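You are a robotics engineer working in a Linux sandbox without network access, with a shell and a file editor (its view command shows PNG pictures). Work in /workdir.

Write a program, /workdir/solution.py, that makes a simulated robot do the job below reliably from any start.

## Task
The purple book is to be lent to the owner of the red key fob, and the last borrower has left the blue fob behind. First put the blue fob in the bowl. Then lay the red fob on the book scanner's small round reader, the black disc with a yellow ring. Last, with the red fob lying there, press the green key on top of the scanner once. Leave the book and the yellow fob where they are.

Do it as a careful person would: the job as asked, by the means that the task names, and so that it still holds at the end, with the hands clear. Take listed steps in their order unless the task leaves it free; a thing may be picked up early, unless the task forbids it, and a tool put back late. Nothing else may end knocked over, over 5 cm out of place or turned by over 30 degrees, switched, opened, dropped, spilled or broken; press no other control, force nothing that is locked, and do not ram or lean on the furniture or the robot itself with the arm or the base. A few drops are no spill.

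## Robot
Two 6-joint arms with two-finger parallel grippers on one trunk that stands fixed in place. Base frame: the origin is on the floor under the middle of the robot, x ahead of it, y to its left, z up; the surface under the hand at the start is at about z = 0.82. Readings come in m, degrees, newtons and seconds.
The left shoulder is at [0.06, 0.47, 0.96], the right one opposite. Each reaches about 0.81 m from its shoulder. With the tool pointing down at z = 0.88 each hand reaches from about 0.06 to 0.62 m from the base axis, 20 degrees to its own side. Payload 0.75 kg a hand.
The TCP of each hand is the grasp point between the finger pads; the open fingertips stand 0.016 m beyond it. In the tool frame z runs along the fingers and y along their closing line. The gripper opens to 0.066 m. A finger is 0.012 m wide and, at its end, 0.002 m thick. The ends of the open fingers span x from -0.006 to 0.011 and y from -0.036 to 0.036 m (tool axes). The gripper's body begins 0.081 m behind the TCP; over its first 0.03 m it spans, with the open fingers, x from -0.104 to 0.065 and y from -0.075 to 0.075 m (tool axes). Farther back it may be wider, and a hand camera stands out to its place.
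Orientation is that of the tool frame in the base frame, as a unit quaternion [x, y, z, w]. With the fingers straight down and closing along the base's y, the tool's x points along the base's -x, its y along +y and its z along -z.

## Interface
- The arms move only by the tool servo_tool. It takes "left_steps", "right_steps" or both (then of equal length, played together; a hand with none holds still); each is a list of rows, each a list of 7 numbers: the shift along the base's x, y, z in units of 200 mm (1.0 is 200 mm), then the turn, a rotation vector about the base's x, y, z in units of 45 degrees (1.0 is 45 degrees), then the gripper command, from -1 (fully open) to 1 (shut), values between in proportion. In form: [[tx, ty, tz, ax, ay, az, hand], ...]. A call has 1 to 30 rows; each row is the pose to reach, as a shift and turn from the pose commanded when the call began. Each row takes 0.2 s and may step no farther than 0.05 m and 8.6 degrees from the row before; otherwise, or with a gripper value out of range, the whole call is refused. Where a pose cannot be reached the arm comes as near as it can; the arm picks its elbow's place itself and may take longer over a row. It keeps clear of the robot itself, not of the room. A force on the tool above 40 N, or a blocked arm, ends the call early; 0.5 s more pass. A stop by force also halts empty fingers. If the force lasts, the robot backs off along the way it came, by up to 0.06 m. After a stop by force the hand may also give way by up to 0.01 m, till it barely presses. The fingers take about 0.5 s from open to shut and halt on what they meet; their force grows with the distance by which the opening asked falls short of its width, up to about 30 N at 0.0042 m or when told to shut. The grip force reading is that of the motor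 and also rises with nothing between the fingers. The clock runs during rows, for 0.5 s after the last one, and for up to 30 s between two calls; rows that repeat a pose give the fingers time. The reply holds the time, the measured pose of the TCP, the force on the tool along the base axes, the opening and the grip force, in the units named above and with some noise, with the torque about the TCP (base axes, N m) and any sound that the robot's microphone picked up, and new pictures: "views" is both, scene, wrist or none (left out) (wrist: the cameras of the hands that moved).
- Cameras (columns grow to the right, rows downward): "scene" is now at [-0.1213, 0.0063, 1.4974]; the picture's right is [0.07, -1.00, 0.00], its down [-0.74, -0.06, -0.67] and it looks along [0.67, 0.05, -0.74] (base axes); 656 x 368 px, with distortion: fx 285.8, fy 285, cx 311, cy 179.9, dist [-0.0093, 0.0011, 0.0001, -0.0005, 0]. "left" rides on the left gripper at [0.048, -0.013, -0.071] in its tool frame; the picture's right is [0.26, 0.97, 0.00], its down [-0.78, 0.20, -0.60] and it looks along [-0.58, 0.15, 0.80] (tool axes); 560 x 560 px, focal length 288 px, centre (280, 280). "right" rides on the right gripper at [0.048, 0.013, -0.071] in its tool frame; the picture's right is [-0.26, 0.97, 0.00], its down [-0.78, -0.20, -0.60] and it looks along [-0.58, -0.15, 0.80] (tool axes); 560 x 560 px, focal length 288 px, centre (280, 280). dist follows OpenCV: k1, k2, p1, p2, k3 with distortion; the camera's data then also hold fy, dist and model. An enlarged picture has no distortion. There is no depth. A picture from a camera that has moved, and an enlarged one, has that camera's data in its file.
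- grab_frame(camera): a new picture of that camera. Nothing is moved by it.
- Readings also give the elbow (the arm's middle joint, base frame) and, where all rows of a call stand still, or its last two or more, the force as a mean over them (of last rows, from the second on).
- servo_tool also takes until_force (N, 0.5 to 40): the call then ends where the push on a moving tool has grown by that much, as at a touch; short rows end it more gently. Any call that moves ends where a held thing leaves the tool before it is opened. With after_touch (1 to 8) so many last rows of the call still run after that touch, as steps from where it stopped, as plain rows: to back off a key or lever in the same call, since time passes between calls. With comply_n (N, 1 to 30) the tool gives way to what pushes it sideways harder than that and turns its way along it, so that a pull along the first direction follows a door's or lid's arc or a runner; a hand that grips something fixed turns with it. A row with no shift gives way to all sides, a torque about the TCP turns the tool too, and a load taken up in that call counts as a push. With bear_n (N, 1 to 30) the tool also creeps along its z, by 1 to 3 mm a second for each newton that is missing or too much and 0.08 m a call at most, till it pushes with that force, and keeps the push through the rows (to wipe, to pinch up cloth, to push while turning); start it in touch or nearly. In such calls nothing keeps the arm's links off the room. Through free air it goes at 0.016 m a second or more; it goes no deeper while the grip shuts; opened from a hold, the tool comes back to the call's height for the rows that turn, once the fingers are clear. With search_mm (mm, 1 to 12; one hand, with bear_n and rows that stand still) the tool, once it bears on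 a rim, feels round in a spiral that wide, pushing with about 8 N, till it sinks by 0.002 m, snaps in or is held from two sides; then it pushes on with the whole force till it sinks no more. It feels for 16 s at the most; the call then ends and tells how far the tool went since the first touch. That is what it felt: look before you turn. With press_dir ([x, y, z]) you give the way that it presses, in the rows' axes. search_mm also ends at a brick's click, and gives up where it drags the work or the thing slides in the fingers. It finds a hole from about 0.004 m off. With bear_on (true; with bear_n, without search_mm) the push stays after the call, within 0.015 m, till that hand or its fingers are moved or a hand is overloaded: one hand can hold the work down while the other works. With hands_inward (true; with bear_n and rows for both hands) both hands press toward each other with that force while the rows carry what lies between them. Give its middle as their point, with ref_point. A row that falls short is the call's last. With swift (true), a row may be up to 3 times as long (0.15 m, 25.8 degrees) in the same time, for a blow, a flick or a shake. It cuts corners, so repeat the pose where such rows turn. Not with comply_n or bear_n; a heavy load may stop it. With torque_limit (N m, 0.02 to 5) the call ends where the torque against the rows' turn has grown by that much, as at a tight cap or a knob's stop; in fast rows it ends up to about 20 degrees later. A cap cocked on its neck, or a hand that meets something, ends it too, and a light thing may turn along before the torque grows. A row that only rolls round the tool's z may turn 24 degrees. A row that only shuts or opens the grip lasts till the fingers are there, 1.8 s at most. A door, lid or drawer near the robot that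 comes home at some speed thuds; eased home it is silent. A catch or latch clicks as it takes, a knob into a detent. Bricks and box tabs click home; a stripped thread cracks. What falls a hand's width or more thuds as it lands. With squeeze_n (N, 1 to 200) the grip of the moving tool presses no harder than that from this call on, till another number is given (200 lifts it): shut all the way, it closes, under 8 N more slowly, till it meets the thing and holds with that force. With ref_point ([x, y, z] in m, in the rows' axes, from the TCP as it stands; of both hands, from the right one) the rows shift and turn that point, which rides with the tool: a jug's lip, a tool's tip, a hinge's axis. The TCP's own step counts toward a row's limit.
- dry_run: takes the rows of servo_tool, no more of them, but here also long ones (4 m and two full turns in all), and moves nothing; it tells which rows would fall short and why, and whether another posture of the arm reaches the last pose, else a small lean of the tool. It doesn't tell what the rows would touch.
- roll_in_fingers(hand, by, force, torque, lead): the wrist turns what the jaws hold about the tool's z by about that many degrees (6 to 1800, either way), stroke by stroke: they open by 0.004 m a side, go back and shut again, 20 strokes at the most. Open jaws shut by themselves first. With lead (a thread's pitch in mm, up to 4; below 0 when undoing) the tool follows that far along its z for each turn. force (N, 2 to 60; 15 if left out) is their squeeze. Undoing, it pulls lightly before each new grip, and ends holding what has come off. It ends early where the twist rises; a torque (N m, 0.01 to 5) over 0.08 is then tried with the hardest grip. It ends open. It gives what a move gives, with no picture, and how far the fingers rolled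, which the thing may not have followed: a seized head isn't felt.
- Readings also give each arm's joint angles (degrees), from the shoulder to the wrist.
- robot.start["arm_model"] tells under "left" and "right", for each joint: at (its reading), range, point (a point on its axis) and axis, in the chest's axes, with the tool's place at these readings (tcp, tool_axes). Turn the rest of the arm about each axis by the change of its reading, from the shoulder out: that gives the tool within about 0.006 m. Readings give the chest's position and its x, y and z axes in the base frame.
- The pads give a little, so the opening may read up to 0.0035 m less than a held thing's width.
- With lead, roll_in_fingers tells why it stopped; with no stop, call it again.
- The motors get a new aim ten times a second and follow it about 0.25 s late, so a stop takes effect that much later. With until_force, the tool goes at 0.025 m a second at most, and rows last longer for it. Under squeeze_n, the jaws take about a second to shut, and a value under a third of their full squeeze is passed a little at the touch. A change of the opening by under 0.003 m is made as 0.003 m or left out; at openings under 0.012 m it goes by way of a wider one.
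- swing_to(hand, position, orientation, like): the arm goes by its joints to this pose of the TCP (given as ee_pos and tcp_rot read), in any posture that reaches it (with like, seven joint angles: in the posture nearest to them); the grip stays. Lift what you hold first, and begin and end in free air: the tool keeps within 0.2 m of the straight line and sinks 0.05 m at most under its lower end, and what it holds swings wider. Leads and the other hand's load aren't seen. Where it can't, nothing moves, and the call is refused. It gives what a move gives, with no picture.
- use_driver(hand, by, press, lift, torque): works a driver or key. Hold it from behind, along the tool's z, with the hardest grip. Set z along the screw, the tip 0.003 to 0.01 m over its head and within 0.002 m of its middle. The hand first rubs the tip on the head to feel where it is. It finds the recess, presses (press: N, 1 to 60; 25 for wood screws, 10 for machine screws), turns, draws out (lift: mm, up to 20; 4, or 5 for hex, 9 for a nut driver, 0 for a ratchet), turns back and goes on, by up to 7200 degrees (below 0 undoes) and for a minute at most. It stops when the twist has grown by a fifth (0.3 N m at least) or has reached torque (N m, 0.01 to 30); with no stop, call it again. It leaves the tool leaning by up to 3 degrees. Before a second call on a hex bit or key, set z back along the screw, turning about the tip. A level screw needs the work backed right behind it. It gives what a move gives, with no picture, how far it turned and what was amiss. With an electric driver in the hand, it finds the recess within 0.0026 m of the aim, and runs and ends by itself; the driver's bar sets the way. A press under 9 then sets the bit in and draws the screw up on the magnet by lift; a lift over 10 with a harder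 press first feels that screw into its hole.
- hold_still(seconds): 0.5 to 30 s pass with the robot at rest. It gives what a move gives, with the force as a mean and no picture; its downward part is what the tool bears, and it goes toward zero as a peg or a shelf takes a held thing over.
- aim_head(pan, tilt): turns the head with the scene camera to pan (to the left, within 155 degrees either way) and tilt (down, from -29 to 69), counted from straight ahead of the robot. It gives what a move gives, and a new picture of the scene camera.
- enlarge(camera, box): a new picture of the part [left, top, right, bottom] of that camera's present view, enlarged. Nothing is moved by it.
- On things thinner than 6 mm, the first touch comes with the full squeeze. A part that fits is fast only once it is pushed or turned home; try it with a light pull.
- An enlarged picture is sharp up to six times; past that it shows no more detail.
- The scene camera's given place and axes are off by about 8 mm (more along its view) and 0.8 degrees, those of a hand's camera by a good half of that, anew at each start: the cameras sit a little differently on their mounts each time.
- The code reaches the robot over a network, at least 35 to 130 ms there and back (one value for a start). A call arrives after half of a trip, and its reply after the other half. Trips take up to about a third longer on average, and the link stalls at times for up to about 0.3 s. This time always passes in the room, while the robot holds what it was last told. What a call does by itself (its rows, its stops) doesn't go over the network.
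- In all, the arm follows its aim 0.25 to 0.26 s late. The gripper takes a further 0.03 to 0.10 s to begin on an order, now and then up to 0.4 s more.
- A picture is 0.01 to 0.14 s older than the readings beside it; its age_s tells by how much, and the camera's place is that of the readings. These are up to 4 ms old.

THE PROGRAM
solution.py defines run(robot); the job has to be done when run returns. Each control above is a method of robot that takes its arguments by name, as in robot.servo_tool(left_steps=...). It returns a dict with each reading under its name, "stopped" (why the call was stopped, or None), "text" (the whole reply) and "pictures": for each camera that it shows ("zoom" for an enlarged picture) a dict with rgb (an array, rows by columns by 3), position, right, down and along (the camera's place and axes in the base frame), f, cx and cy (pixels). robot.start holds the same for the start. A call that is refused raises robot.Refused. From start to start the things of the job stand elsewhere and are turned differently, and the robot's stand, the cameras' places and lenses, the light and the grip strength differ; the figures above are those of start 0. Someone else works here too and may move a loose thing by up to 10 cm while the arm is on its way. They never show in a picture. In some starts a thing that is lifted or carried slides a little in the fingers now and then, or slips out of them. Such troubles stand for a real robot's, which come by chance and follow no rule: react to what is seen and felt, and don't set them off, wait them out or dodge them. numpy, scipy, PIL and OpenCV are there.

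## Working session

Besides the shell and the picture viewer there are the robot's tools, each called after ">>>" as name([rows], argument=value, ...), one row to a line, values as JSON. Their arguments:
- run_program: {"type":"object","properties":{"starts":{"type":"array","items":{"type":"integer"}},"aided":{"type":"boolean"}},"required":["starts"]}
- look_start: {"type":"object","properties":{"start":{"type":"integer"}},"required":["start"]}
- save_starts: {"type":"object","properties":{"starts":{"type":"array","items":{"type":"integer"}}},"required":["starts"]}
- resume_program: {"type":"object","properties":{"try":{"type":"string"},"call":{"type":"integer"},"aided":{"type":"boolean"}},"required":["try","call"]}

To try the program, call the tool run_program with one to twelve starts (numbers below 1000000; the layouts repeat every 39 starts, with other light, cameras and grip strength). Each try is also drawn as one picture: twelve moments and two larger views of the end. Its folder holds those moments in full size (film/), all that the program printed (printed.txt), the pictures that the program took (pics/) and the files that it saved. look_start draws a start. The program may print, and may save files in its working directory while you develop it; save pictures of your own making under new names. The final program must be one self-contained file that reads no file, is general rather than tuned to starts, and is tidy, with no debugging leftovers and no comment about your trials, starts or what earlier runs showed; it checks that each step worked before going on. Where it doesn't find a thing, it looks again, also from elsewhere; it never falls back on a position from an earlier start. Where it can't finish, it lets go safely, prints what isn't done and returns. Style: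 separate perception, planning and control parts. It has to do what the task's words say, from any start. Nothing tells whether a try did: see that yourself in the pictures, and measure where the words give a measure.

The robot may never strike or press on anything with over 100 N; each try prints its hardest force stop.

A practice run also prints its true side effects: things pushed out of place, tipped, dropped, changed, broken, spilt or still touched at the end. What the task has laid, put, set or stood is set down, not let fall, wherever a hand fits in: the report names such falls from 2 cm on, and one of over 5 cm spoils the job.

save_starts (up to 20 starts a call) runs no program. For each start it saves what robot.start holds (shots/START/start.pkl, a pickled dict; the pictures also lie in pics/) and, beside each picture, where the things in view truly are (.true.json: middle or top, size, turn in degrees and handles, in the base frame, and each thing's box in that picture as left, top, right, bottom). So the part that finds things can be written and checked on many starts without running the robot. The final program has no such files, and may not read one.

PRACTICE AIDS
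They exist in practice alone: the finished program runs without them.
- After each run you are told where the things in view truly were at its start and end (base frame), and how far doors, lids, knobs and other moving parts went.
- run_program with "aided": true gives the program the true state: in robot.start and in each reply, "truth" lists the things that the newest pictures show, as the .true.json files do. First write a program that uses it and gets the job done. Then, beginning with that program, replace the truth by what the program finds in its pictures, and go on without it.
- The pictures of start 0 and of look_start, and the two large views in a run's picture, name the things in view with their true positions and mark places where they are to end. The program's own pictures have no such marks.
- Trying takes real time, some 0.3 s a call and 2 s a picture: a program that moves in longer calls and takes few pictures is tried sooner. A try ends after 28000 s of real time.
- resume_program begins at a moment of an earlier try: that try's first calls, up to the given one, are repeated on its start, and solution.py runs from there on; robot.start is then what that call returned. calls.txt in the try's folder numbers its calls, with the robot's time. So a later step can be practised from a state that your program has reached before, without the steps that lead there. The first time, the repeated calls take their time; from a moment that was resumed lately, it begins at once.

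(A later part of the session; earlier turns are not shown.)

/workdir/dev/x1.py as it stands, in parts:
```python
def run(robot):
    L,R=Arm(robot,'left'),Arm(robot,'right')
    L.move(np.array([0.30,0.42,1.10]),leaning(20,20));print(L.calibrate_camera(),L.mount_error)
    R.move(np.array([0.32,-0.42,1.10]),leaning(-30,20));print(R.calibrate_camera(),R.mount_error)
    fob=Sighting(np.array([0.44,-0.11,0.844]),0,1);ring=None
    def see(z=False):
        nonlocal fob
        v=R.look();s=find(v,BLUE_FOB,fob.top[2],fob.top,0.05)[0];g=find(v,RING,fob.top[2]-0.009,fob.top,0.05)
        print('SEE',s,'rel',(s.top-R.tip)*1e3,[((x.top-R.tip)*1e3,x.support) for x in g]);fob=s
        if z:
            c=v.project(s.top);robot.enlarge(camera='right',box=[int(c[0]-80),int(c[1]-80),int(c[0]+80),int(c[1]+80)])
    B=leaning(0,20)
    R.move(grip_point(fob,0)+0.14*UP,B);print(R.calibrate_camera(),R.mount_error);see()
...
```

```bash
cd /workdir; sed -e 's/np.float64//g; s/array//g; s/Sighting//g' runs/006_start0/printed.txt | sed -E 's/([0-9]\.[0-9]{4})[0-9]+/\1/g' | head -118 | cut -c1-165
```

```text
   2 l 8.0 tip [0.2981 0.4256 1.1059] q [  23  -31  109  -15   89 -139] dq [ 0.   1.7 -2.2 -0.2  2.9 -0.3] F [8.7, -5.0, 10.0] w 0.0659 0.1
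0.5472 [-0.0058 -0.001   0.0098]
   5 r 16.8 tip [ 0.3196 -0.4248  1.104 ] q [  23  -26  106  -16   89 -129] dq [-0.4  1.8 -2.   0.3  2.3 -0.5] F [10.1, 5.7, 9.9] w 0.0659 0.0
0.7296 [-0.0038  0.0016 -0.0048]
   7 r 21.7 tip [ 0.4267 -0.1064  0.968 ] q [  50   24   73  -15   72 -126] dq [-0.1  0.2 -0.7 -0.   2.5 -0. ] F [-13.3, -16.6, -6.3] w 0.0659 0.1
   8 r 22.6 tip [ 0.4414 -0.1121  0.9743] q [  50   24   73  -17   71 -127] dq [ 0.   2.5 -0.8  0.4  2.6 -0.5] F [1.2, 2.2, -6.1] w 0.0659 0.1
0.7402 [-0.0038  0.0014 -0.0048]
SEE (top=([ 0.4285, -0.1039,  0.8463]), yaw=(180.4156), support=1.0) rel [ -13.2599    7.8551 -129.2386] [(([ -13.7447,    7.8359, -137.8481]), 1.0)]
   11 r 26.1 tip [ 0.4225 -0.104   0.9279] q [  52   24   81  -18   63 -121] dq [-0.   0.3 -1.4  0.1  2.6 -0.2] F [3.3, 2.8, 7.3] w 0.0659 0.1
SEE (top=([ 0.4298, -0.1084,  0.8444]), yaw=(177.9417), support=1.0) rel [  7.5269  -4.3645 -83.1197] [(([  7.3923,  -4.2803, -93.5085]), 1.0)]
   13 r 28.3 tip [ 0.4249 -0.1098  0.8707] q [  51   28   87  -19   54 -119] dq [ 0.2 -0.1 -1.   0.2  2.4 -0.1] F [1.9, 3.1, 6.4] w 0.0521 0.2
SEE (top=([ 0.4338, -0.1123,  0.8422]), yaw=(178.1533), support=1.0) rel [  8.8912  -2.439  -28.1367] [(([  8.7696,  -2.3314, -36.7499]), 1.0)]
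   16 r 30.1 tip [ 0.4295 -0.1117  0.8487] q [  50   30   88  -19   51 -119] dq [ 0.1 -0.  -1.3  0.9  2.8 -0.7] F [2.0, 4.0, 5.8] w 0.0521 0.0
SEE (top=([ 0.4356, -0.1135,  0.8415]), yaw=(177.6660), support=0.9444) rel [ 6.27   -1.7723 -6.8769] [(([  5.9457,  -1.6923, -14.5165]), 0.9305)]
goal [ 0.4316 -0.1135  0.8405]
   18 r 31.9 tip [ 0.4314 -0.1139  0.8401] q [  50   30   89  -20   49 -119] dq [ 0.2 -0.1 -0.9  0.5  2.3 -0.7] F [3.3, 4.4, 5.1] w 0.0521 0.1
SEE (top=([ 0.4363, -0.1142,  0.8404]), yaw=(177.6709), support=0.9722) rel [ 4.9949 -0.0866  0.6637] [(([ 4.7931, -0.0508, -6.0288]), 0.9444)]
goal [ 0.4316 -0.1135  0.8365]
   20 r 33.7 tip [ 0.4287 -0.1115  0.8363] q [  50   31   89  -18   49 -119] dq [-0.1 -0.2  0.1  0.7  2.2 -1. ] F [-9.3, -9.9, 2.8] w 0.0521 0.1
SEE (top=([ 0.4362, -0.1145,  0.8408]), yaw=(177.0254), support=0.9027) rel [ 7.4037 -3.0537  4.4848] [(([ 7.0889, -3.0319, -2.3353]), 0.9166)]
goal [ 0.4316 -0.1135  0.8345]
   22 r 35.5 tip [ 0.4346 -0.1162  0.8357] q [  50   31   89  -22   49 -118] dq [-0.1 -0.3 -0.8  0.9  2.3 -0.9] F [3.3, 3.6, 5.0] w 0.0521 0.0
SEE (top=([ 0.4365, -0.1146,  0.8403]), yaw=(178.7362), support=0.9166) rel [2.1345 1.766  4.9295] [(([ 1.92  ,  1.8648, -1.7494]), 0.9305)]
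goal [ 0.4316 -0.1135  0.8325]
   24 r 37.3 tip [ 0.4338 -0.1155  0.8348] q [  49   31   89  -20   49 -118] dq [-0.6 -0.6 -0.9 -0.1  2.4 -0.4] F [-1.1, -5.1, 10.9] w 0.0513 0.1
SEE (top=([ 0.4366, -0.114 ,  0.8406]), yaw=(176.2735), support=0.8611) rel [2.9018 1.5117 5.7781] [(([ 2.529 ,  1.3747, -0.5519]), 0.9027)]
goal [ 0.4316 -0.1135  0.8305]
   26 r 39.1 tip [ 0.4352 -0.1155  0.8356] q [  50   31   89  -21   49 -119] dq [-0.4 -1.  -1.   0.9  2.8 -0.7] F [-4.1, -6.8, 12.4] w 0.0513 0.1
SEE (top=([ 0.4369, -0.1143,  0.8406]), yaw=(177.9619), support=0.9027) rel [1.5747 1.1992 5.0406] [(([ 1.2179,  1.2982, -1.8565]), 0.9027)]
goal [ 0.4316 -0.1135  0.8285]
   28 r 40.9 tip [ 0.434  -0.1145  0.8344] q [  50   31   89  -20   49 -117] dq [-0.6 -1.6 -1.3 -0.5  3.3 -1. ] F [1.7, -2.2, 22.0] w 0.0497 0.1
SEE (top=([ 0.437 , -0.1143,  0.8402]), yaw=(177.1544), support=0.8472) rel [2.9559 0.1917 5.8775] [(([ 2.6461,  0.1568, -0.841 ]), 0.8611)]
goal [ 0.4316 -0.1135  0.8265]
   30 r 42.8 tip [ 0.4357 -0.1143  0.8347] q [  50   31   89  -22   48 -119] dq [-0.8 -2.5 -1.1  0.1  3.  -0.5] F [-5.0, -8.4, 27.6] w 0.0494 0.1
SEE (top=([ 0.4372, -0.1143,  0.8404]), yaw=(177.1329), support=0.8888) rel [1.5846 0.1701 5.638 ] [(([ 1.2125,  0.1591, -1.1986]), 0.875)]
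   32 r 45.1 tip [ 0.4345 -0.1081  0.8341] q [  50   31   89  -22   47 -118] dq [-0.3 -2.3 -1.2 -0.1  2.2 -0.2] F [-3.9, -7.3, 19.1] w 0.0321 29.9
   34 r 47.0 tip [ 0.4271 -0.1038  0.848 ] q [  50   31   85  -17   54 -120] dq [-0.2  1.2 -0.2  0.5  2.2 -0.5] F [-5.7, -7.7, -4.9] w 0.0321 30.1
   35 r 48.0 tip [ 0.4344 -0.1101  0.8547] q [  50   30   85  -20   54 -120] dq [ 0.1  2.3 -1.1  0.5  2.1 -0.5] F [13.7, 16.7, -5.6] w 0.0321 29.5
   37 r 50.3 tip [ 0.4315 -0.1077  0.9344] q [  50   24   79  -16   64 -124] dq [ 0.1  2.4 -0.2  0.2  2.1 -0.5] F [-0.8, -0.3, -9.9] w 0.0321 30.0
   38 r 52.3 tip [ 0.4691 -0.2474  0.9601] q [  35   12   93  -18   61 -128] dq [-0.1  2.  -1.   0.5  2.2 -0.6] F [14.9, 12.8, 1.4] w 0.0321 30.7
   39 r 53.2 tip [ 0.4613 -0.2393  0.9579] q [  36   12   93  -15   62 -127] dq [-0.3 -0.1 -0.4  0.2  2.4 -0.6] F [-13.3, -10.4, -2.8] w 0.0321 29.8
   40 r 54.2 tip [ 0.4683 -0.247   0.9568] q [  36   12   94  -18   61 -130] dq [-0.  -0.1 -1.1  0.2  2.5 -0.5] F [4.0, 3.8, 6.7] w 0.0321 30.0
   41 r 55.1 tip [ 0.4631 -0.2405  0.957 ] q [  35   12   93  -15   62 -127] dq [-0.1  0.1 -0.6  0.   2.5 -0.6] F [-13.8, -10.9, -4.6] w 0.0321 30.3
   42 r 56.1 tip [ 0.4672 -0.2449  0.9563] q [  36   13   93  -17   61 -130] dq [-0.3  0.2 -1.6  0.5  2.9 -0.4] F [2.5, 2.6, 6.6] w 0.0321 30.5
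[(top=([ 0.4574, -0.2389,  0.8954]), yaw=(162.0904), support=0.6944)]
   44 r 58.4 tip [ 0.4617 -0.2438  0.8554] q [  36   20  104  -20   44 -120] dq [ 0.1 -0.5 -0.6  0.5  2.3 -0.8] F [2.7, 3.1, 6.4] w 0.0321 29.8
   45 r 59.4 tip [ 0.4652 -0.2432  0.8563] q [  36   20  102  -20   45 -123] dq [ 0.2 -0.4  0.1  0.4  2.2 -0.3] F [-14.2, -9.8, 0.9] w 0.0321 30.3
   47 r 61.3 tip [ 0.4652 -0.2438  0.8276] q [  35   23  104  -21   40 -119] dq [-0.1 -0.7 -0.7  1.1  2.5 -1.6] F [3.5, 2.7, 7.7] w 0.0321 29.6
   49 r 63.6 tip [ 0.4658 -0.2458  0.8271] q [  35   23  105  -22   40 -117] dq [-0.1 -0.6 -0.4  0.3  2.3 -0.4] F [2.8, 0.9, 7.7] w 0.0421 0.0
   51 r 66.5 tip [ 0.465  -0.2389  0.9542] q [  36   13   93  -16   61 -128] dq [ 0.2  2.  -0.2 -0.1  2.1 -0. ] F [-1.5, -0.2, -9.5] w 0.0421 0.0
   52 r 67.5 tip [ 0.4679 -0.2457  0.9572] q [  36   12   93  -17   61 -129] dq [ 0.1  2.  -1.2  0.4  2.4 -0.3] F [16.6, 12.4, 2.3] w 0.0421 0.0
   53 r 68.4 tip [ 0.4614 -0.2411  0.955 ] q [  36   12   93  -15   62 -127] dq [-0.1  2.1 -1.3 -0.1  2.5 -0.4] F [9.4, 5.6, -2.8] w 0.0421 0.1
   54 r 69.4 tip [ 0.4677 -0.2438  0.9576] q [  36   12   93  -17   61 -130] dq [-0.1  2.  -1.2  0.4  2.5 -0.4] F [12.9, 8.9, 0.4] w 0.0421 0.1
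   55 r 70.3 tip [ 0.462  -0.2406  0.9554] q [  36   12   93  -15   61 -127] dq [ 0.2  2.  -1.2 -0.1  2.3 -0.4] F [8.0, 5.7, -2.9] w 0.0421 0.1
   56 r 71.9 tip [ 0.4623 -0.2421  0.9553] q [  35   12   93  -15   61 -127] dq [-0.1  2.  -1.2  0.2  2.3 -0.5] F [12.4, 8.5, 0.8] w 0.0659 0.1
   58 r 75.2 tip [ 0.304  -0.1652  0.953 ] q [ 62   9  98 -20  77 -74] dq [-0.4 -0.2 -0.5  1.3  1.9 -1.1] F [-6.1, -14.7, -4.6] w 0.0659 0.1
   59 r 76.4 tip [ 0.3014 -0.1671  0.9081] q [ 62  12 103 -21  70 -71] dq [-0.6 -0.2 -1.2  1.5  1.9 -1.6] F [1.2, 2.7, 7.0] w 0.0659 0.0
   60 r 77.4 tip [ 0.3011 -0.1665  0.9099] q [ 62  12 103 -21  70 -71] dq [-0.5 -0.2 -0.2  1.3  1.4 -1.2] F [-6.1, -14.6, -2.4] w 0.0659 0.0
(top=([ 0.2905, -0.167 ,  0.8268]), yaw=(45.8385), support=1.0) [-10.7207  -0.66   -83.1346]
   62 r 79.5 tip [ 0.2855 -0.1653  0.8533] q [ 64  17 108 -22  62 -65] dq [-0.4 -0.5 -0.9  1.6  2.  -1.4] F [1.7, 3.2, 6.2] w 0.0599 0.0
   63 r 80.5 tip [ 0.2884 -0.1641  0.8539] q [ 64  17 108 -22  61 -65] dq [-0.2 -0.6  0.   1.5  1.9 -1.5] F [-7.0, -13.1, 1.4] w 0.0599 0.1
(top=([ 0.2937, -0.1715,  0.8262]), yaw=(45.6795), support=0.9861) [  5.1012  -7.7691 -27.8287]
   65 r 82.4 tip [ 0.2887 -0.1699  0.829 ] q [ 63  19 111 -23  57 -64] dq [-0.1 -1.  -0.4  1.5  1.5 -1.4] F [0.7, 4.0, 7.2] w 0.0599 0.0
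   66 r 83.4 tip [ 0.2911 -0.1702  0.8296] q [ 63  20 110 -23  58 -65] dq [-0.2 -0.8  0.3  1.6  1.6 -1.2] F [-8.1, -13.8, 1.1] w 0.0599 0.1
(top=([ 0.2958, -0.1729,  0.8265]), yaw=(46.4307), support=0.9722) [ 4.4365 -2.9383 -3.1954]
goal [ 0.2927 -0.1704  0.8215]
   69 r 85.2 tip [ 0.292  -0.1702  0.8208] q [ 63  20 111 -24  55 -62] dq [-0.1 -1.  -0.2  1.5  1.5 -1.6] F [1.1, 4.8, 5.9] w 0.0599 0.1
[(([ 5.0243, -2.0643,  2.6581]), 0.8611)]
goal [ 0.2927 -0.1704  0.8185]
   71 r 87.0 tip [ 0.2935 -0.1677  0.8182] q [ 63  21 110 -24  55 -65] dq [-0.2 -0.8  0.4  1.6  1.3 -1.3] F [-6.1, -10.9, 2.3] w 0.0599 0.1
[(([ 3.0958, -5.0597,  4.9531]), 0.9027)]
goal [ 0.2927 -0.1704  0.8155]
   73 r 88.8 tip [ 0.2938 -0.168   0.8178] q [ 63  21 110 -24  55 -62] dq [-0.  -0.8 -1.   1.3  1.8 -2.1] F [3.3, 11.0, 11.9] w 0.0597 0.1
[(([ 3.0405, -4.8215,  5.4009]), 0.8611)]
goal [ 0.2927 -0.1704  0.8135]
   75 r 90.5 tip [ 0.293  -0.1674  0.8178] q [ 63  21 110 -24  55 -64] dq [-0.2 -1.4 -1.4  0.3  1.9 -1.8] F [6.0, 12.4, 19.4] w 0.0594 0.0
[(([ 3.9159, -5.1343,  5.2835]), 0.875)]
   77 r 92.9 tip [ 0.292  -0.1679  0.8178] q [ 63  21 111 -23  55 -64] dq [-0.2 -1.5 -1.2  0.6  1.8 -1.8] F [5.0, 11.7, 19.5] w 0.0437 30.1
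   79 r 95.2 tip [ 0.2883 -0.1706  0.8894] q [ 63  14 105 -20  69 -68] dq [-0.6  1.7 -0.3  1.2  1.8 -1.2] F [0.5, -1.5, -9.3] w 0.0437 29.8
   81 r 98.7 tip [ 0.4348 -0.1086  0.9028] q [  50   27   82  -18   60 -122] dq [ 0.2  0.2 -0.5  0.3  2.7 -0.3] F [-13.2, -15.4, -0.9] w 0.0437 30.1
   82 r 99.7 tip [ 0.4365 -0.1115  0.9005] q [  50   27   82  -18   60 -123] dq [ 0.1  2.6 -1.5  0.3  2.7 -0.4] F [12.2, 16.7, -1.8] w 0.0437 29.9
   83 r 100.6 tip [ 0.4352 -0.1105  0.9045] q [  50   26   82  -17   60 -122] dq [-0.4  2.5 -1.3  0.7  2.6 -1.2] F [10.4, 11.2, -4.4] w 0.0437 29.5
[(top=([ 0.4354, -0.1092,  0.8481]), yaw=(111.9913), support=0.5)] [(top=([ 0.443 , -0.1109,  0.9126]), yaw=(83.0460), support=0.8611)]
   85 r 102.6 tip [ 0.4338 -0.1111  0.8834] q [  50   27   86  -20   55 -120] dq [-0.3 -0.2 -0.9  0.5  2.3 -0.7] F [2.6, 3.6, 6.8] w 0.0437 30.5
   86 r 103.5 tip [ 0.4281 -0.1076  0.8767] q [  50   28   85  -17   56 -123] dq [-0.1 -0.2 -0.1  0.5  2.1 -0.9] F [-12.1, -15.5, -2.0] w 0.0437 29.5
   87 r 104.5 tip [ 0.4342 -0.1099  0.8799] q [  50   28   85  -20   56 -119] dq [-0.2  1.9 -1.3  0.6  2.8 -0.7] F [10.5, 10.5, -0.4] w 0.0437 29.6
   88 r 105.4 tip [ 0.429  -0.1074  0.8755] q [  50   28   85  -17   55 -122] dq [ 0.   1.8 -0.9  0.1  2.1 -0.1] F [11.5, 16.6, -0.8] w 0.0437 29.3
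   89 r 106.4 tip [ 0.4345 -0.1101  0.8802] q [  50   28   85  -20   56 -120] dq [-0.2  1.9 -0.2  0.5  1.9 -0.6] F [-2.8, -4.4, -7.0] w 0.0437 29.4
[(top=([ 0.4338, -0.111 ,  0.8362]), yaw=(115.4108), support=0.5277)] [(top=([ 0.4417, -0.1103,  0.8891]), yaw=(81.1397), support=0.8333)]
   91 r 108.6 tip [ 0.4279 -0.1106  0.8471] q [  50   30   88  -20   51 -119] dq [-0.1  0.  -1.3  0.7  2.7 -0.7] F [3.3, 2.1, 5.3] w 0.0437 29.8
   92 r 109.5 tip [ 0.4288 -0.1106  0.8461] q [  50   30   88  -20   51 -119] dq [ 0.1  2.1 -1.1  0.9  2.4 -1. ] F [11.2, 15.3, -3.7] w 0.0437 29.2
   93 r 110.5 tip [ 0.4303 -0.1119  0.8472] q [  50   30   88  -20   51 -118] dq [ 0.   2.2 -0.1  0.9  1.9 -0.7] F [-1.2, -0.7, -9.1] w 0.0437 29.4
[(top=([ 0.4354, -0.1137,  0.8341]), yaw=(167.6410), support=0.7777)] [(top=([ 0.4381, -0.1126,  0.8567]), yaw=(82.4900), support=0.8472)]
   95 r 112.2 tip [ 0.4334 -0.113   0.8372] q [  50   31   88  -20   49 -119] dq [-0.1  0.1 -1.5  1.3  2.6 -1.2] F [2.7, 3.7, 6.6] w 0.0437 29.6
   96 r 113.8 tip [ 0.4338 -0.1143  0.8363] q [  50   31   89  -21   49 -118] dq [-0.   0.2 -1.3  0.7  2.5 -0.8] F [-2.1, -1.8, 4.0] w 0.0556 0.1
   97 r 115.5 tip [ 0.4341 -0.1127  0.9303] q [  50   25   79  -17   64 -125] dq [ 0.   2.7 -1.  -0.   2.6 -0.1] F [-0.3, -1.6, -9.5] w 0.0556 0.1
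   98 r 117.1 tip [ 0.4347 -0.1116  0.9327] q [  50   25   79  -16   64 -125] dq [ 0.   2.6 -1.1  0.   2.5 -0.2] F [8.1, 9.5, -2.3] w 0.0656 0.0
   100 r 121.6 tip [ 0.3211 -0.4195  1.1037] q [  23  -27  107  -16   86 -128] dq [-0.2  2.  -1.   0.2  1.7 -0.5] F [1.6, 1.4, -9.4] w 0.0656 0.0
   101 l 125.9 tip [0.525  0.055  1.0108] q [  46   29   64  -15   52 -153] dq [ 0.3  0.  -0.7 -0.7  3.2  0.4] F [-14.2, 14.9, -5.2] w 0.0659 0.0
   102 l 126.9 tip [0.5371 0.0635 1.017 ] q [  45   29   63  -18   51 -154] dq [ 0.4  2.3 -0.4 -0.3  2.9  0.4] F [0.3, -1.6, -6.1] w 0.0659 0.0
   103 l 127.8 tip [0.5302 0.0576 1.0217] q [  45   28   63  -15   51 -154] dq [ 0.1  2.  -0.4 -0.8  2.3  0.2] F [5.7, -5.8, -4.3] w 0.0659 0.1
   104 l 128.8 tip [0.5338 0.0616 1.0236] q [  45   28   63  -18   52 -153] dq [ 0.2 -0.3 -0.4 -0.3  2.5 -0.1] F [-3.5, 4.3, 2.8] w 0.0659 0.1
   105 l 129.7 tip [0.5314 0.0575 1.0185] q [  45   29   63  -16   51 -155] dq [ 0.5 -0.1 -0.4 -1.   2.7  0.7] F [-9.0, 7.8, -1.0] w 0.0659 0.1
0.5922 [-0.0062 -0.001   0.012 ]
   107 l 131.8 tip [0.5347 0.0626 0.9988] q [  45   29   66  -18   48 -151] dq [ 0.4 -0.1 -1.2 -0.2  2.7  0.1] F [1.7, -2.1, 5.6] w 0.0659 0.0
   108 l 132.7 tip [0.533  0.0581 0.9994] q [  45   29   66  -17   48 -153] dq [ 0.4  0.2 -0.7 -1.1  2.7  0.6] F [-16.5, 16.7, -6.0] w 0.0659 0.0
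   109 l 133.7 tip [0.535  0.0623 0.9964] q [  45   29   66  -18   48 -152] dq [ 0.3  2.3 -1.7 -0.1  2.8 -0.4] F [15.2, -17.2, 3.4] w 0.0659 0.0
   110 l 134.6 tip [0.5306 0.0585 0.9947] q [  45   29   67  -16   48 -153] dq [ 0.1  2.6 -1.5 -0.5  2.9  0.2] F [9.7, -8.8, -1.9] w 0.0659 0.2
   111 l 135.6 tip [0.5363 0.0615 1.0023] q [  45   29   66  -19   48 -151] dq [ 0.2  2.8 -1.2 -0.   3.1 -0.3] F [3.5, -1.9, -7.0] w 0.0659 0.0
[(top=([0.5328, 0.0621, 0.9382]), yaw=(-169.9053), support=1.0)]
   113 l 137.7 tip [0.5305 0.0667 0.9619] q [  45   29   73  -20   42 -150] dq [ 0.3  0.1 -1.  -0.1  2.9 -0.2] F [4.8, -5.3, 6.3] w 0.0659 0.0
   114 l 138.7 tip [0.5306 0.0589 0.9672] q [  45   29   72  -18   42 -150] dq [ 0.1 -0.3 -0.1 -0.8  2.8  0.7] F [-14.7, 15.6, -3.5] w 0.0659 0.0
   115 l 139.6 tip [0.5348 0.0661 0.9615] q [  45   30   72  -20   42 -149] dq [ 0.3 -0.1 -1.1 -0.1  2.8 -0.1] F [3.5, -3.3, 5.9] w 0.0659 0.0
   116 l 140.6 tip [0.5307 0.0581 0.9617] q [  45   30   72  -18   41 -151] dq [ 0.   2.  -1.  -0.4  2.6  0.2] F [16.0, -16.5, 0.6] w 0.0659 0.1
   117 l 141.5 tip [0.5343 0.0637 0.9637] q [  45   30   72  -21   42 -148] dq [ 0.2  2.  -0.  -0.7  2.3  0.5] F [1.9, 0.3, -7.9] w 0.0659 0.1
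[(top=([0.5322, 0.0609, 0.9378]), yaw=(-174.8405), support=1.0)]
   119 l 143.5 tip [0.5274 0.0584 0.9532] q [  45   30   74  -19   40 -150] dq [ 0.3 -0.6 -0.8 -0.7  2.9  0.5] F [2.3, -3.9, 5.4] w 0.0659 0.0
   120 l 144.4 tip [0.5342 0.0614 0.9495] q [  45   31   74  -21   39 -147] dq [ 0.4 -0.5  0.3 -0.2  2.5 -0. ] F [-14.7, 14.7, -1.1] w 0.0659 0.1
```

```bash
cd /workdir; ls; ls dev runs; cat dev/p1_perception.py
```

```text
dev
pics
runs
shots
show.py
solution.py
start0
dev:
col.py
harness.py
lib0.py
lib1.py
mont.py
p1_perception.py
p2_planning.py
p3_arm.py
per0.py
t1.py
t2.py
t3.py
t4.py
t5.py
t6.py
t7.py
x1.py

runs:
003_start0
004_start0
005_start0
006_start0
"""Lend a book: blue fob into the bowl, red fob onto the reader, then the green key.

The head camera gives a rough map of the desk. Each hand then works with its own
camera on top, so that it looks straight down between the fingertips, and measures
its target against those fingertips. The right hand moves the fobs, the left one
presses the key. Lengths are in metres, angles in degrees, places in the base frame.
"""
from dataclasses import dataclass, replace

import cv2
import numpy as np
from scipy.ndimage import map_coordinates
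from scipy.optimize import least_squares
from scipy.spatial.transform import Rotation

UP = np.array([0.0, 0.0, 1.0])


class Trouble(Exception):
    """The job cannot go on."""


def about_z(angle):
    c, s = np.cos(np.radians(angle)), np.sin(np.radians(angle))
    return np.array([[c, -s, 0], [s, c, 0], [0, 0, 1]])


def about_y(angle):
    c, s = np.cos(np.radians(angle)), np.sin(np.radians(angle))
    return np.array([[c, 0, s], [0, 1, 0], [-s, 0, c]])


def bearing(vector):
    return np.degrees(np.arctan2(vector[1], vector[0]))


def apart(a, b):
    """Level distance between two places."""
    return float(np.hypot(a[0] - b[0], a[1] - b[1]))


# ------------------------------------------------------------------ the things


@dataclass(frozen=True)
class Shape:
    """An upright elliptic puck, or a level circle, as it shows in a picture."""
    name: str
    colour: str
    long: float       # half axes
    short: float
    wall: float       # height of the side wall that shows in the same colour
    filled: tuple     # radii between which the colour is seen
    empty: tuple      # radii between which it is not


BLUE_FOB = Shape("blue fob", "blue", 0.0214, 0.0158, 0.007, (0, 0.016), (0.027, 0.033))
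RED_FOB = replace(BLUE_FOB, name="red fob", colour="red")
YELLOW_FOB = replace(BLUE_FOB, name="yellow fob", colour="yellow")
RING = Shape("reader", "yellow", 0.0279, 0.0279, 0.0, (0.023, 0.027), (0.030, 0.034))
GREEN_KEY = Shape("green key", "green", 0.0128, 0.0128, 0.005, (0, 0.012), (0.018, 0.023))
BOWL = Shape("bowl", "white", 0.070, 0.070, 0.0, (0.040, 0.064), (0.078, 0.090))

DESK_Z = 0.82
FOB_HEIGHT = 0.009
READER_Z, READER_RADIUS = DESK_Z + 0.015, 0.033
KEY_Z = DESK_Z + 0.120
BOWL_RIM_Z, BOWL_FLOOR_Z, BOWL_FLOOR_RADIUS = DESK_Z + 0.068, DESK_Z + 0.0065, 0.025

# The scanner in its own axes, counted from the middle of its reader.
KEY_FROM_READER = np.array([0.093, 0.170, KEY_Z - READER_Z])
SCANNER_BLOCKS = (  # x from, x to, y from, y to, height over the desk
    (0.060, 0.170, 0.078, 0.205, 0.125),    # housing with the keys
    (0.040, 0.060, 0.078, 0.205, 0.100),    # display
    (0.020, 0.040, 0.078, 0.205, 0.075),
    (-0.025, 0.020, 0.095, 0.185, 0.045),   # slip tray
    (0.030, 0.052, -0.010, 0.078, 0.010),   # the reader's bracket
    (0.000, 0.118, 0.205, 0.390, 0.048),    # book
    (-0.130, 0.130, 0.240, 0.500, 0.015),   # book pad
)

# The fingertips in the tool frame.
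TIP_Z = 0.016
TIP_FRONT_X, TIP_BACK_X = 0.0072, -0.0024
FULL_OPENING = 0.066


# ------------------------------------------------------------------ perception


@dataclass
class Sighting:
    top: np.ndarray   # middle of the top face
    yaw: float        # direction of the long axis
    support: float    # share of the outline that was found in the picture


class View:
    """A picture with a pinhole model of its camera."""

    def __init__(self, picture, shift=0.0):
        self.rgb = picture["rgb"].astype(np.float32)
        self.position = np.asarray(picture["position"], float) + shift
        u, _, vt = np.linalg.svd(np.column_stack([picture[k] for k in ("right", "down", "along")]))
        self.axes = u @ vt
        self.f = picture["f"]
        self.centre = np.array([picture["cx"], picture["cy"]]) - 0.5

    def project(self, points):
        local = (np.asarray(points) - self.position) @ self.axes
        return self.centre + self.f * local[..., :2] / np.maximum(local[..., 2:], 1e-3)

    def along_ray(self, point, z):
        """Where the line of sight through a point has the height z."""
        ray = point - self.position
        return self.position + ray * (z - self.position[2]) / ray[2]


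def sample(image, pixels, outside=0.0):
    return map_coordinates(image, [pixels[..., 1], pixels[..., 0]], order=1, cval=outside)


def ramp(value, low, high):
    return np.clip((value - low) / (high - low), 0, 1)


def colour_share(rgb, colour):
    """How surely each pixel has the colour, from 0 to 1."""
    r, g, b = np.moveaxis(cv2.GaussianBlur(rgb, (0, 0), 0.8) + 1, -1, 0)
    if colour == "red":
        return ramp(g / r, 0.68, 0.50) * ramp((g - b) / r, 0.22, 0.12) * ramp(r, 40, 70)
    if colour == "blue":
        return ramp(r / b, 0.60, 0.45) * ramp(g / b, 0.88, 0.78) * ramp(b, 55, 90)
    if colour == "green":
        return ramp(r / g, 0.85, 0.68) * ramp(b / g, 0.98, 0.85) * ramp(g, 30, 55)
    if colour == "yellow":
        return ramp(b / g, 0.68, 0.50) * ramp(g / r, 0.66, 0.76) * ramp(g, 70, 110)
    low, high = np.minimum(np.minimum(r, g), b), np.maximum(np.maximum(r, g), b)
    return ramp(low / high, 0.74, 0.84) * ramp(low, 75, 115)


def colour_strength(rgb, colour):
    """A measure that is linear in the pixel values and drops at the colour's edge."""
    r, g, b = np.moveaxis(cv2.GaussianBlur(rgb, (0, 0), 0.8), -1, 0)
    strength = {"red": r - 1.35 * g + 0.35 * b, "blue": b - r, "green": g - 0.3 * r - 0.7 * b,
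                "yellow": 0.5 * (r + g) - b, "white": 2 * b - r}[colour]
    return np.maximum(strength, 0)


def outline(view, shape, top, yaw):
    """Pixels on the silhouette of a shape, and their outward normals."""
    turn = np.linspace(0, 2 * np.pi, 72, endpoint=False)
    outward = np.column_stack([np.cos(turn), np.sin(turn), np.zeros_like(turn)])
    half_axes = np.array([shape.long, shape.short, 0])
    stretched = outward @ about_z(yaw) * half_axes
    stretched /= np.linalg.norm(stretched, axis=1, keepdims=True)
    points = top + (stretched * half_axes) @ about_z(yaw).T
    points[:, 2] -= shape.wall * (np.sum(outward * (view.position - points), axis=1) > 0)
    pixels = view.project(points)
    tangent = view.project(points + 0.0002 * np.cross(UP, outward)) - pixels
    normals = np.column_stack([-tangent[:, 1], tangent[:, 0]])
    return pixels, normals / (np.linalg.norm(normals, axis=1, keepdims=True) + 1e-12)


def edge_points(strength, pixels, normals, reach):
    """The steepest drop of the strength along each normal, and whether it is a clear one."""
    steps = np.arange(-reach - 1, reach + 1.01, 0.25)
    profile = sample(strength, pixels[:, None] + steps[:, None] * normals[:, None], np.nan)
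    drop, steps = profile[:, :-8] - profile[:, 8:], steps[4:-4]
    clear = np.isfinite(drop).all(axis=1)
    drop = np.nan_to_num(drop)
    peak, at = drop.max(axis=1), steps[drop.argmax(axis=1)]
    weight = np.maximum(drop - 0.6 * peak[:, None], 0) * (abs(steps - at[:, None]) < 3) + 1e-9
    offset = (weight * steps).sum(axis=1) / weight.sum(axis=1)
    clear &= peak > max(0.25 * np.percentile(peak, 80), 4)
    return pixels + offset[:, None] * normals, clear


def fit_outline(view, strength, shape, top, yaw, height_doubt):
    """Fit a shape to the edges near a first guess; its size tells how far away it is."""
    first = np.append(top, yaw)
    state = first.copy()
    pixels_per_m = view.f / np.linalg.norm(top - view.position)
    tolerance = max(1.0, 0.035 * shape.long * pixels_per_m)
    for share in (0.25, 0.15, 0.08, 0.08):
        pixels, normals = outline(view, shape, state[:3], state[3])
        reach = max(3, round(share * shape.long * pixels_per_m))
        edges, clear = edge_points(strength, pixels, normals, reach)
        if clear.sum() < 15:
            return Sighting(top, yaw, 0.0)

        def misses(x):
            return np.sum((outline(view, shape, x[:3], x[3])[0] - edges) * normals, axis=1)[clear]

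        def residuals(x):
            return np.append(misses(x), [(x[2] - first[2]) / height_doubt, (x[3] - yaw) / 200])

        state = least_squares(residuals, state, loss="cauchy", f_scale=0.6 * tolerance,
                              x_scale=[0.001, 0.001, 0.001, 3], max_nfev=25).x
    return Sighting(state[:3], state[3], float(np.sum(abs(misses(state)) < tolerance) / len(pixels)))


def find(view, shape, level, around, radius, height_doubt=0.01):
    """All sightings of a shape whose top is near a level and a place, the best first."""
    cell = max(0.001, shape.long / 25)
    margin = shape.empty[1]
    span = np.arange(-radius - margin, radius + margin, cell)
    dx, dy = np.meshgrid(span, span, indexing="ij")
    grid = np.stack([around[0] + dx, around[1] + dy, np.full_like(dx, level)], axis=-1)
    plan = sample(colour_share(view.rgb, shape.colour), view.project(grid)).astype(np.float32)

    ticks = np.arange(-round(margin / cell), round(margin / cell) + 1) * cell
    distance = np.hypot(*np.meshgrid(ticks, ticks))
    filled, empty = ((distance >= a) & (distance <= b) for a, b in (shape.filled, shape.empty))
    score = cv2.filter2D(plan, -1, (filled / filled.sum() - empty / empty.sum()).astype(np.float32))
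    score[np.hypot(dx, dy) > radius] = 0

    strength = colour_strength(view.rgb, shape.colour)
    sightings = []
    for _ in range(4):
        best = np.unravel_index(score.argmax(), score.shape)
        if score[best] < 0.25:
            break
        offsets = grid[..., :2] - grid[best][:2]
        away = np.linalg.norm(offsets, axis=-1)
        score[away < 1.5 * shape.long] = 0
        near = away < shape.empty[0]
        spread = np.cov(offsets[near].T, aweights=plan[near] + 1e-6)
        yaw = bearing(np.linalg.eigh(spread)[1][:, 1])
        sighting = fit_outline(view, strength, shape, grid[best], yaw, height_doubt)
        size_error = abs(sighting.top[2] - level) / (view.position[2] - level)
        if sighting.support >= 0.45 and size_error < 0.2:
            sightings.append(sighting)
    return sorted(sightings, key=lambda s: -s.support)


def fingertip_edges(opening):
    """Points on the edges that outline both fingertips, and the edges' directions (tool frame)."""
    points, directions = [], []
    for side in (-1, 1):
        front = np.array([TIP_FRONT_X, side * opening / 2, TIP_Z])
        back = np.array([TIP_BACK_X, side * opening / 2, TIP_Z])
        outer = front + [0, side * 0.0012, 0]
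        for start, end in ((outer + [0.0063, side * 0.0066, -0.025], outer), (front, back),
                           (back, back + [-0.0043, 0, -0.025])):
            share = np.linspace(0.08, 0.92, 12)[:, None]
            points.append(start + share * (end - start))
            directions.append(np.tile(side * (start - end), (len(share), 1)))
    return np.vstack(points), np.vstack(directions)


def camera_mount_error(view, tcp, rotation, opening, brightest):
    """How far a hand camera sits from its given place (tool frame), and how sure that is.

    It is the shift that lays the fingertips' edges on the dark fingers in the picture.
    """
    points, directions = fingertip_edges(opening)
    points, directions = tcp + points @ rotation.T, directions @ rotation.T
    tangent = view.project(points + 0.01 * directions) - view.project(points)
    normals = np.column_stack([tangent[:, 1], -tangent[:, 0]])
    normals *= 1.3 / np.linalg.norm(normals, axis=1, keepdims=True)
    image = cv2.GaussianBlur(brightest, (0, 0), 0.8)
    scale = cv2.GaussianBlur(cv2.dilate(image, np.ones((13, 13))), (0, 0), 3) + 20
    best = np.zeros(3)
    for step, count in ((0.001, 13), (0.0002, 6)):
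        ticks = np.arange(-count, count + 1) * step
        shifts = best + np.stack(np.meshgrid(ticks, ticks, ticks), axis=-1).reshape(-1, 3)
        pixels = view.project(points - (shifts @ rotation.T)[:, None])
        contrast = sample(image, pixels + normals) - sample(image, pixels - normals)
        contrast /= sample(scale, pixels, 255.0)
        score = np.tanh(2 * contrast).mean(axis=1)
        best = shifts[score.argmax()]
    return best, float(score.max())
```

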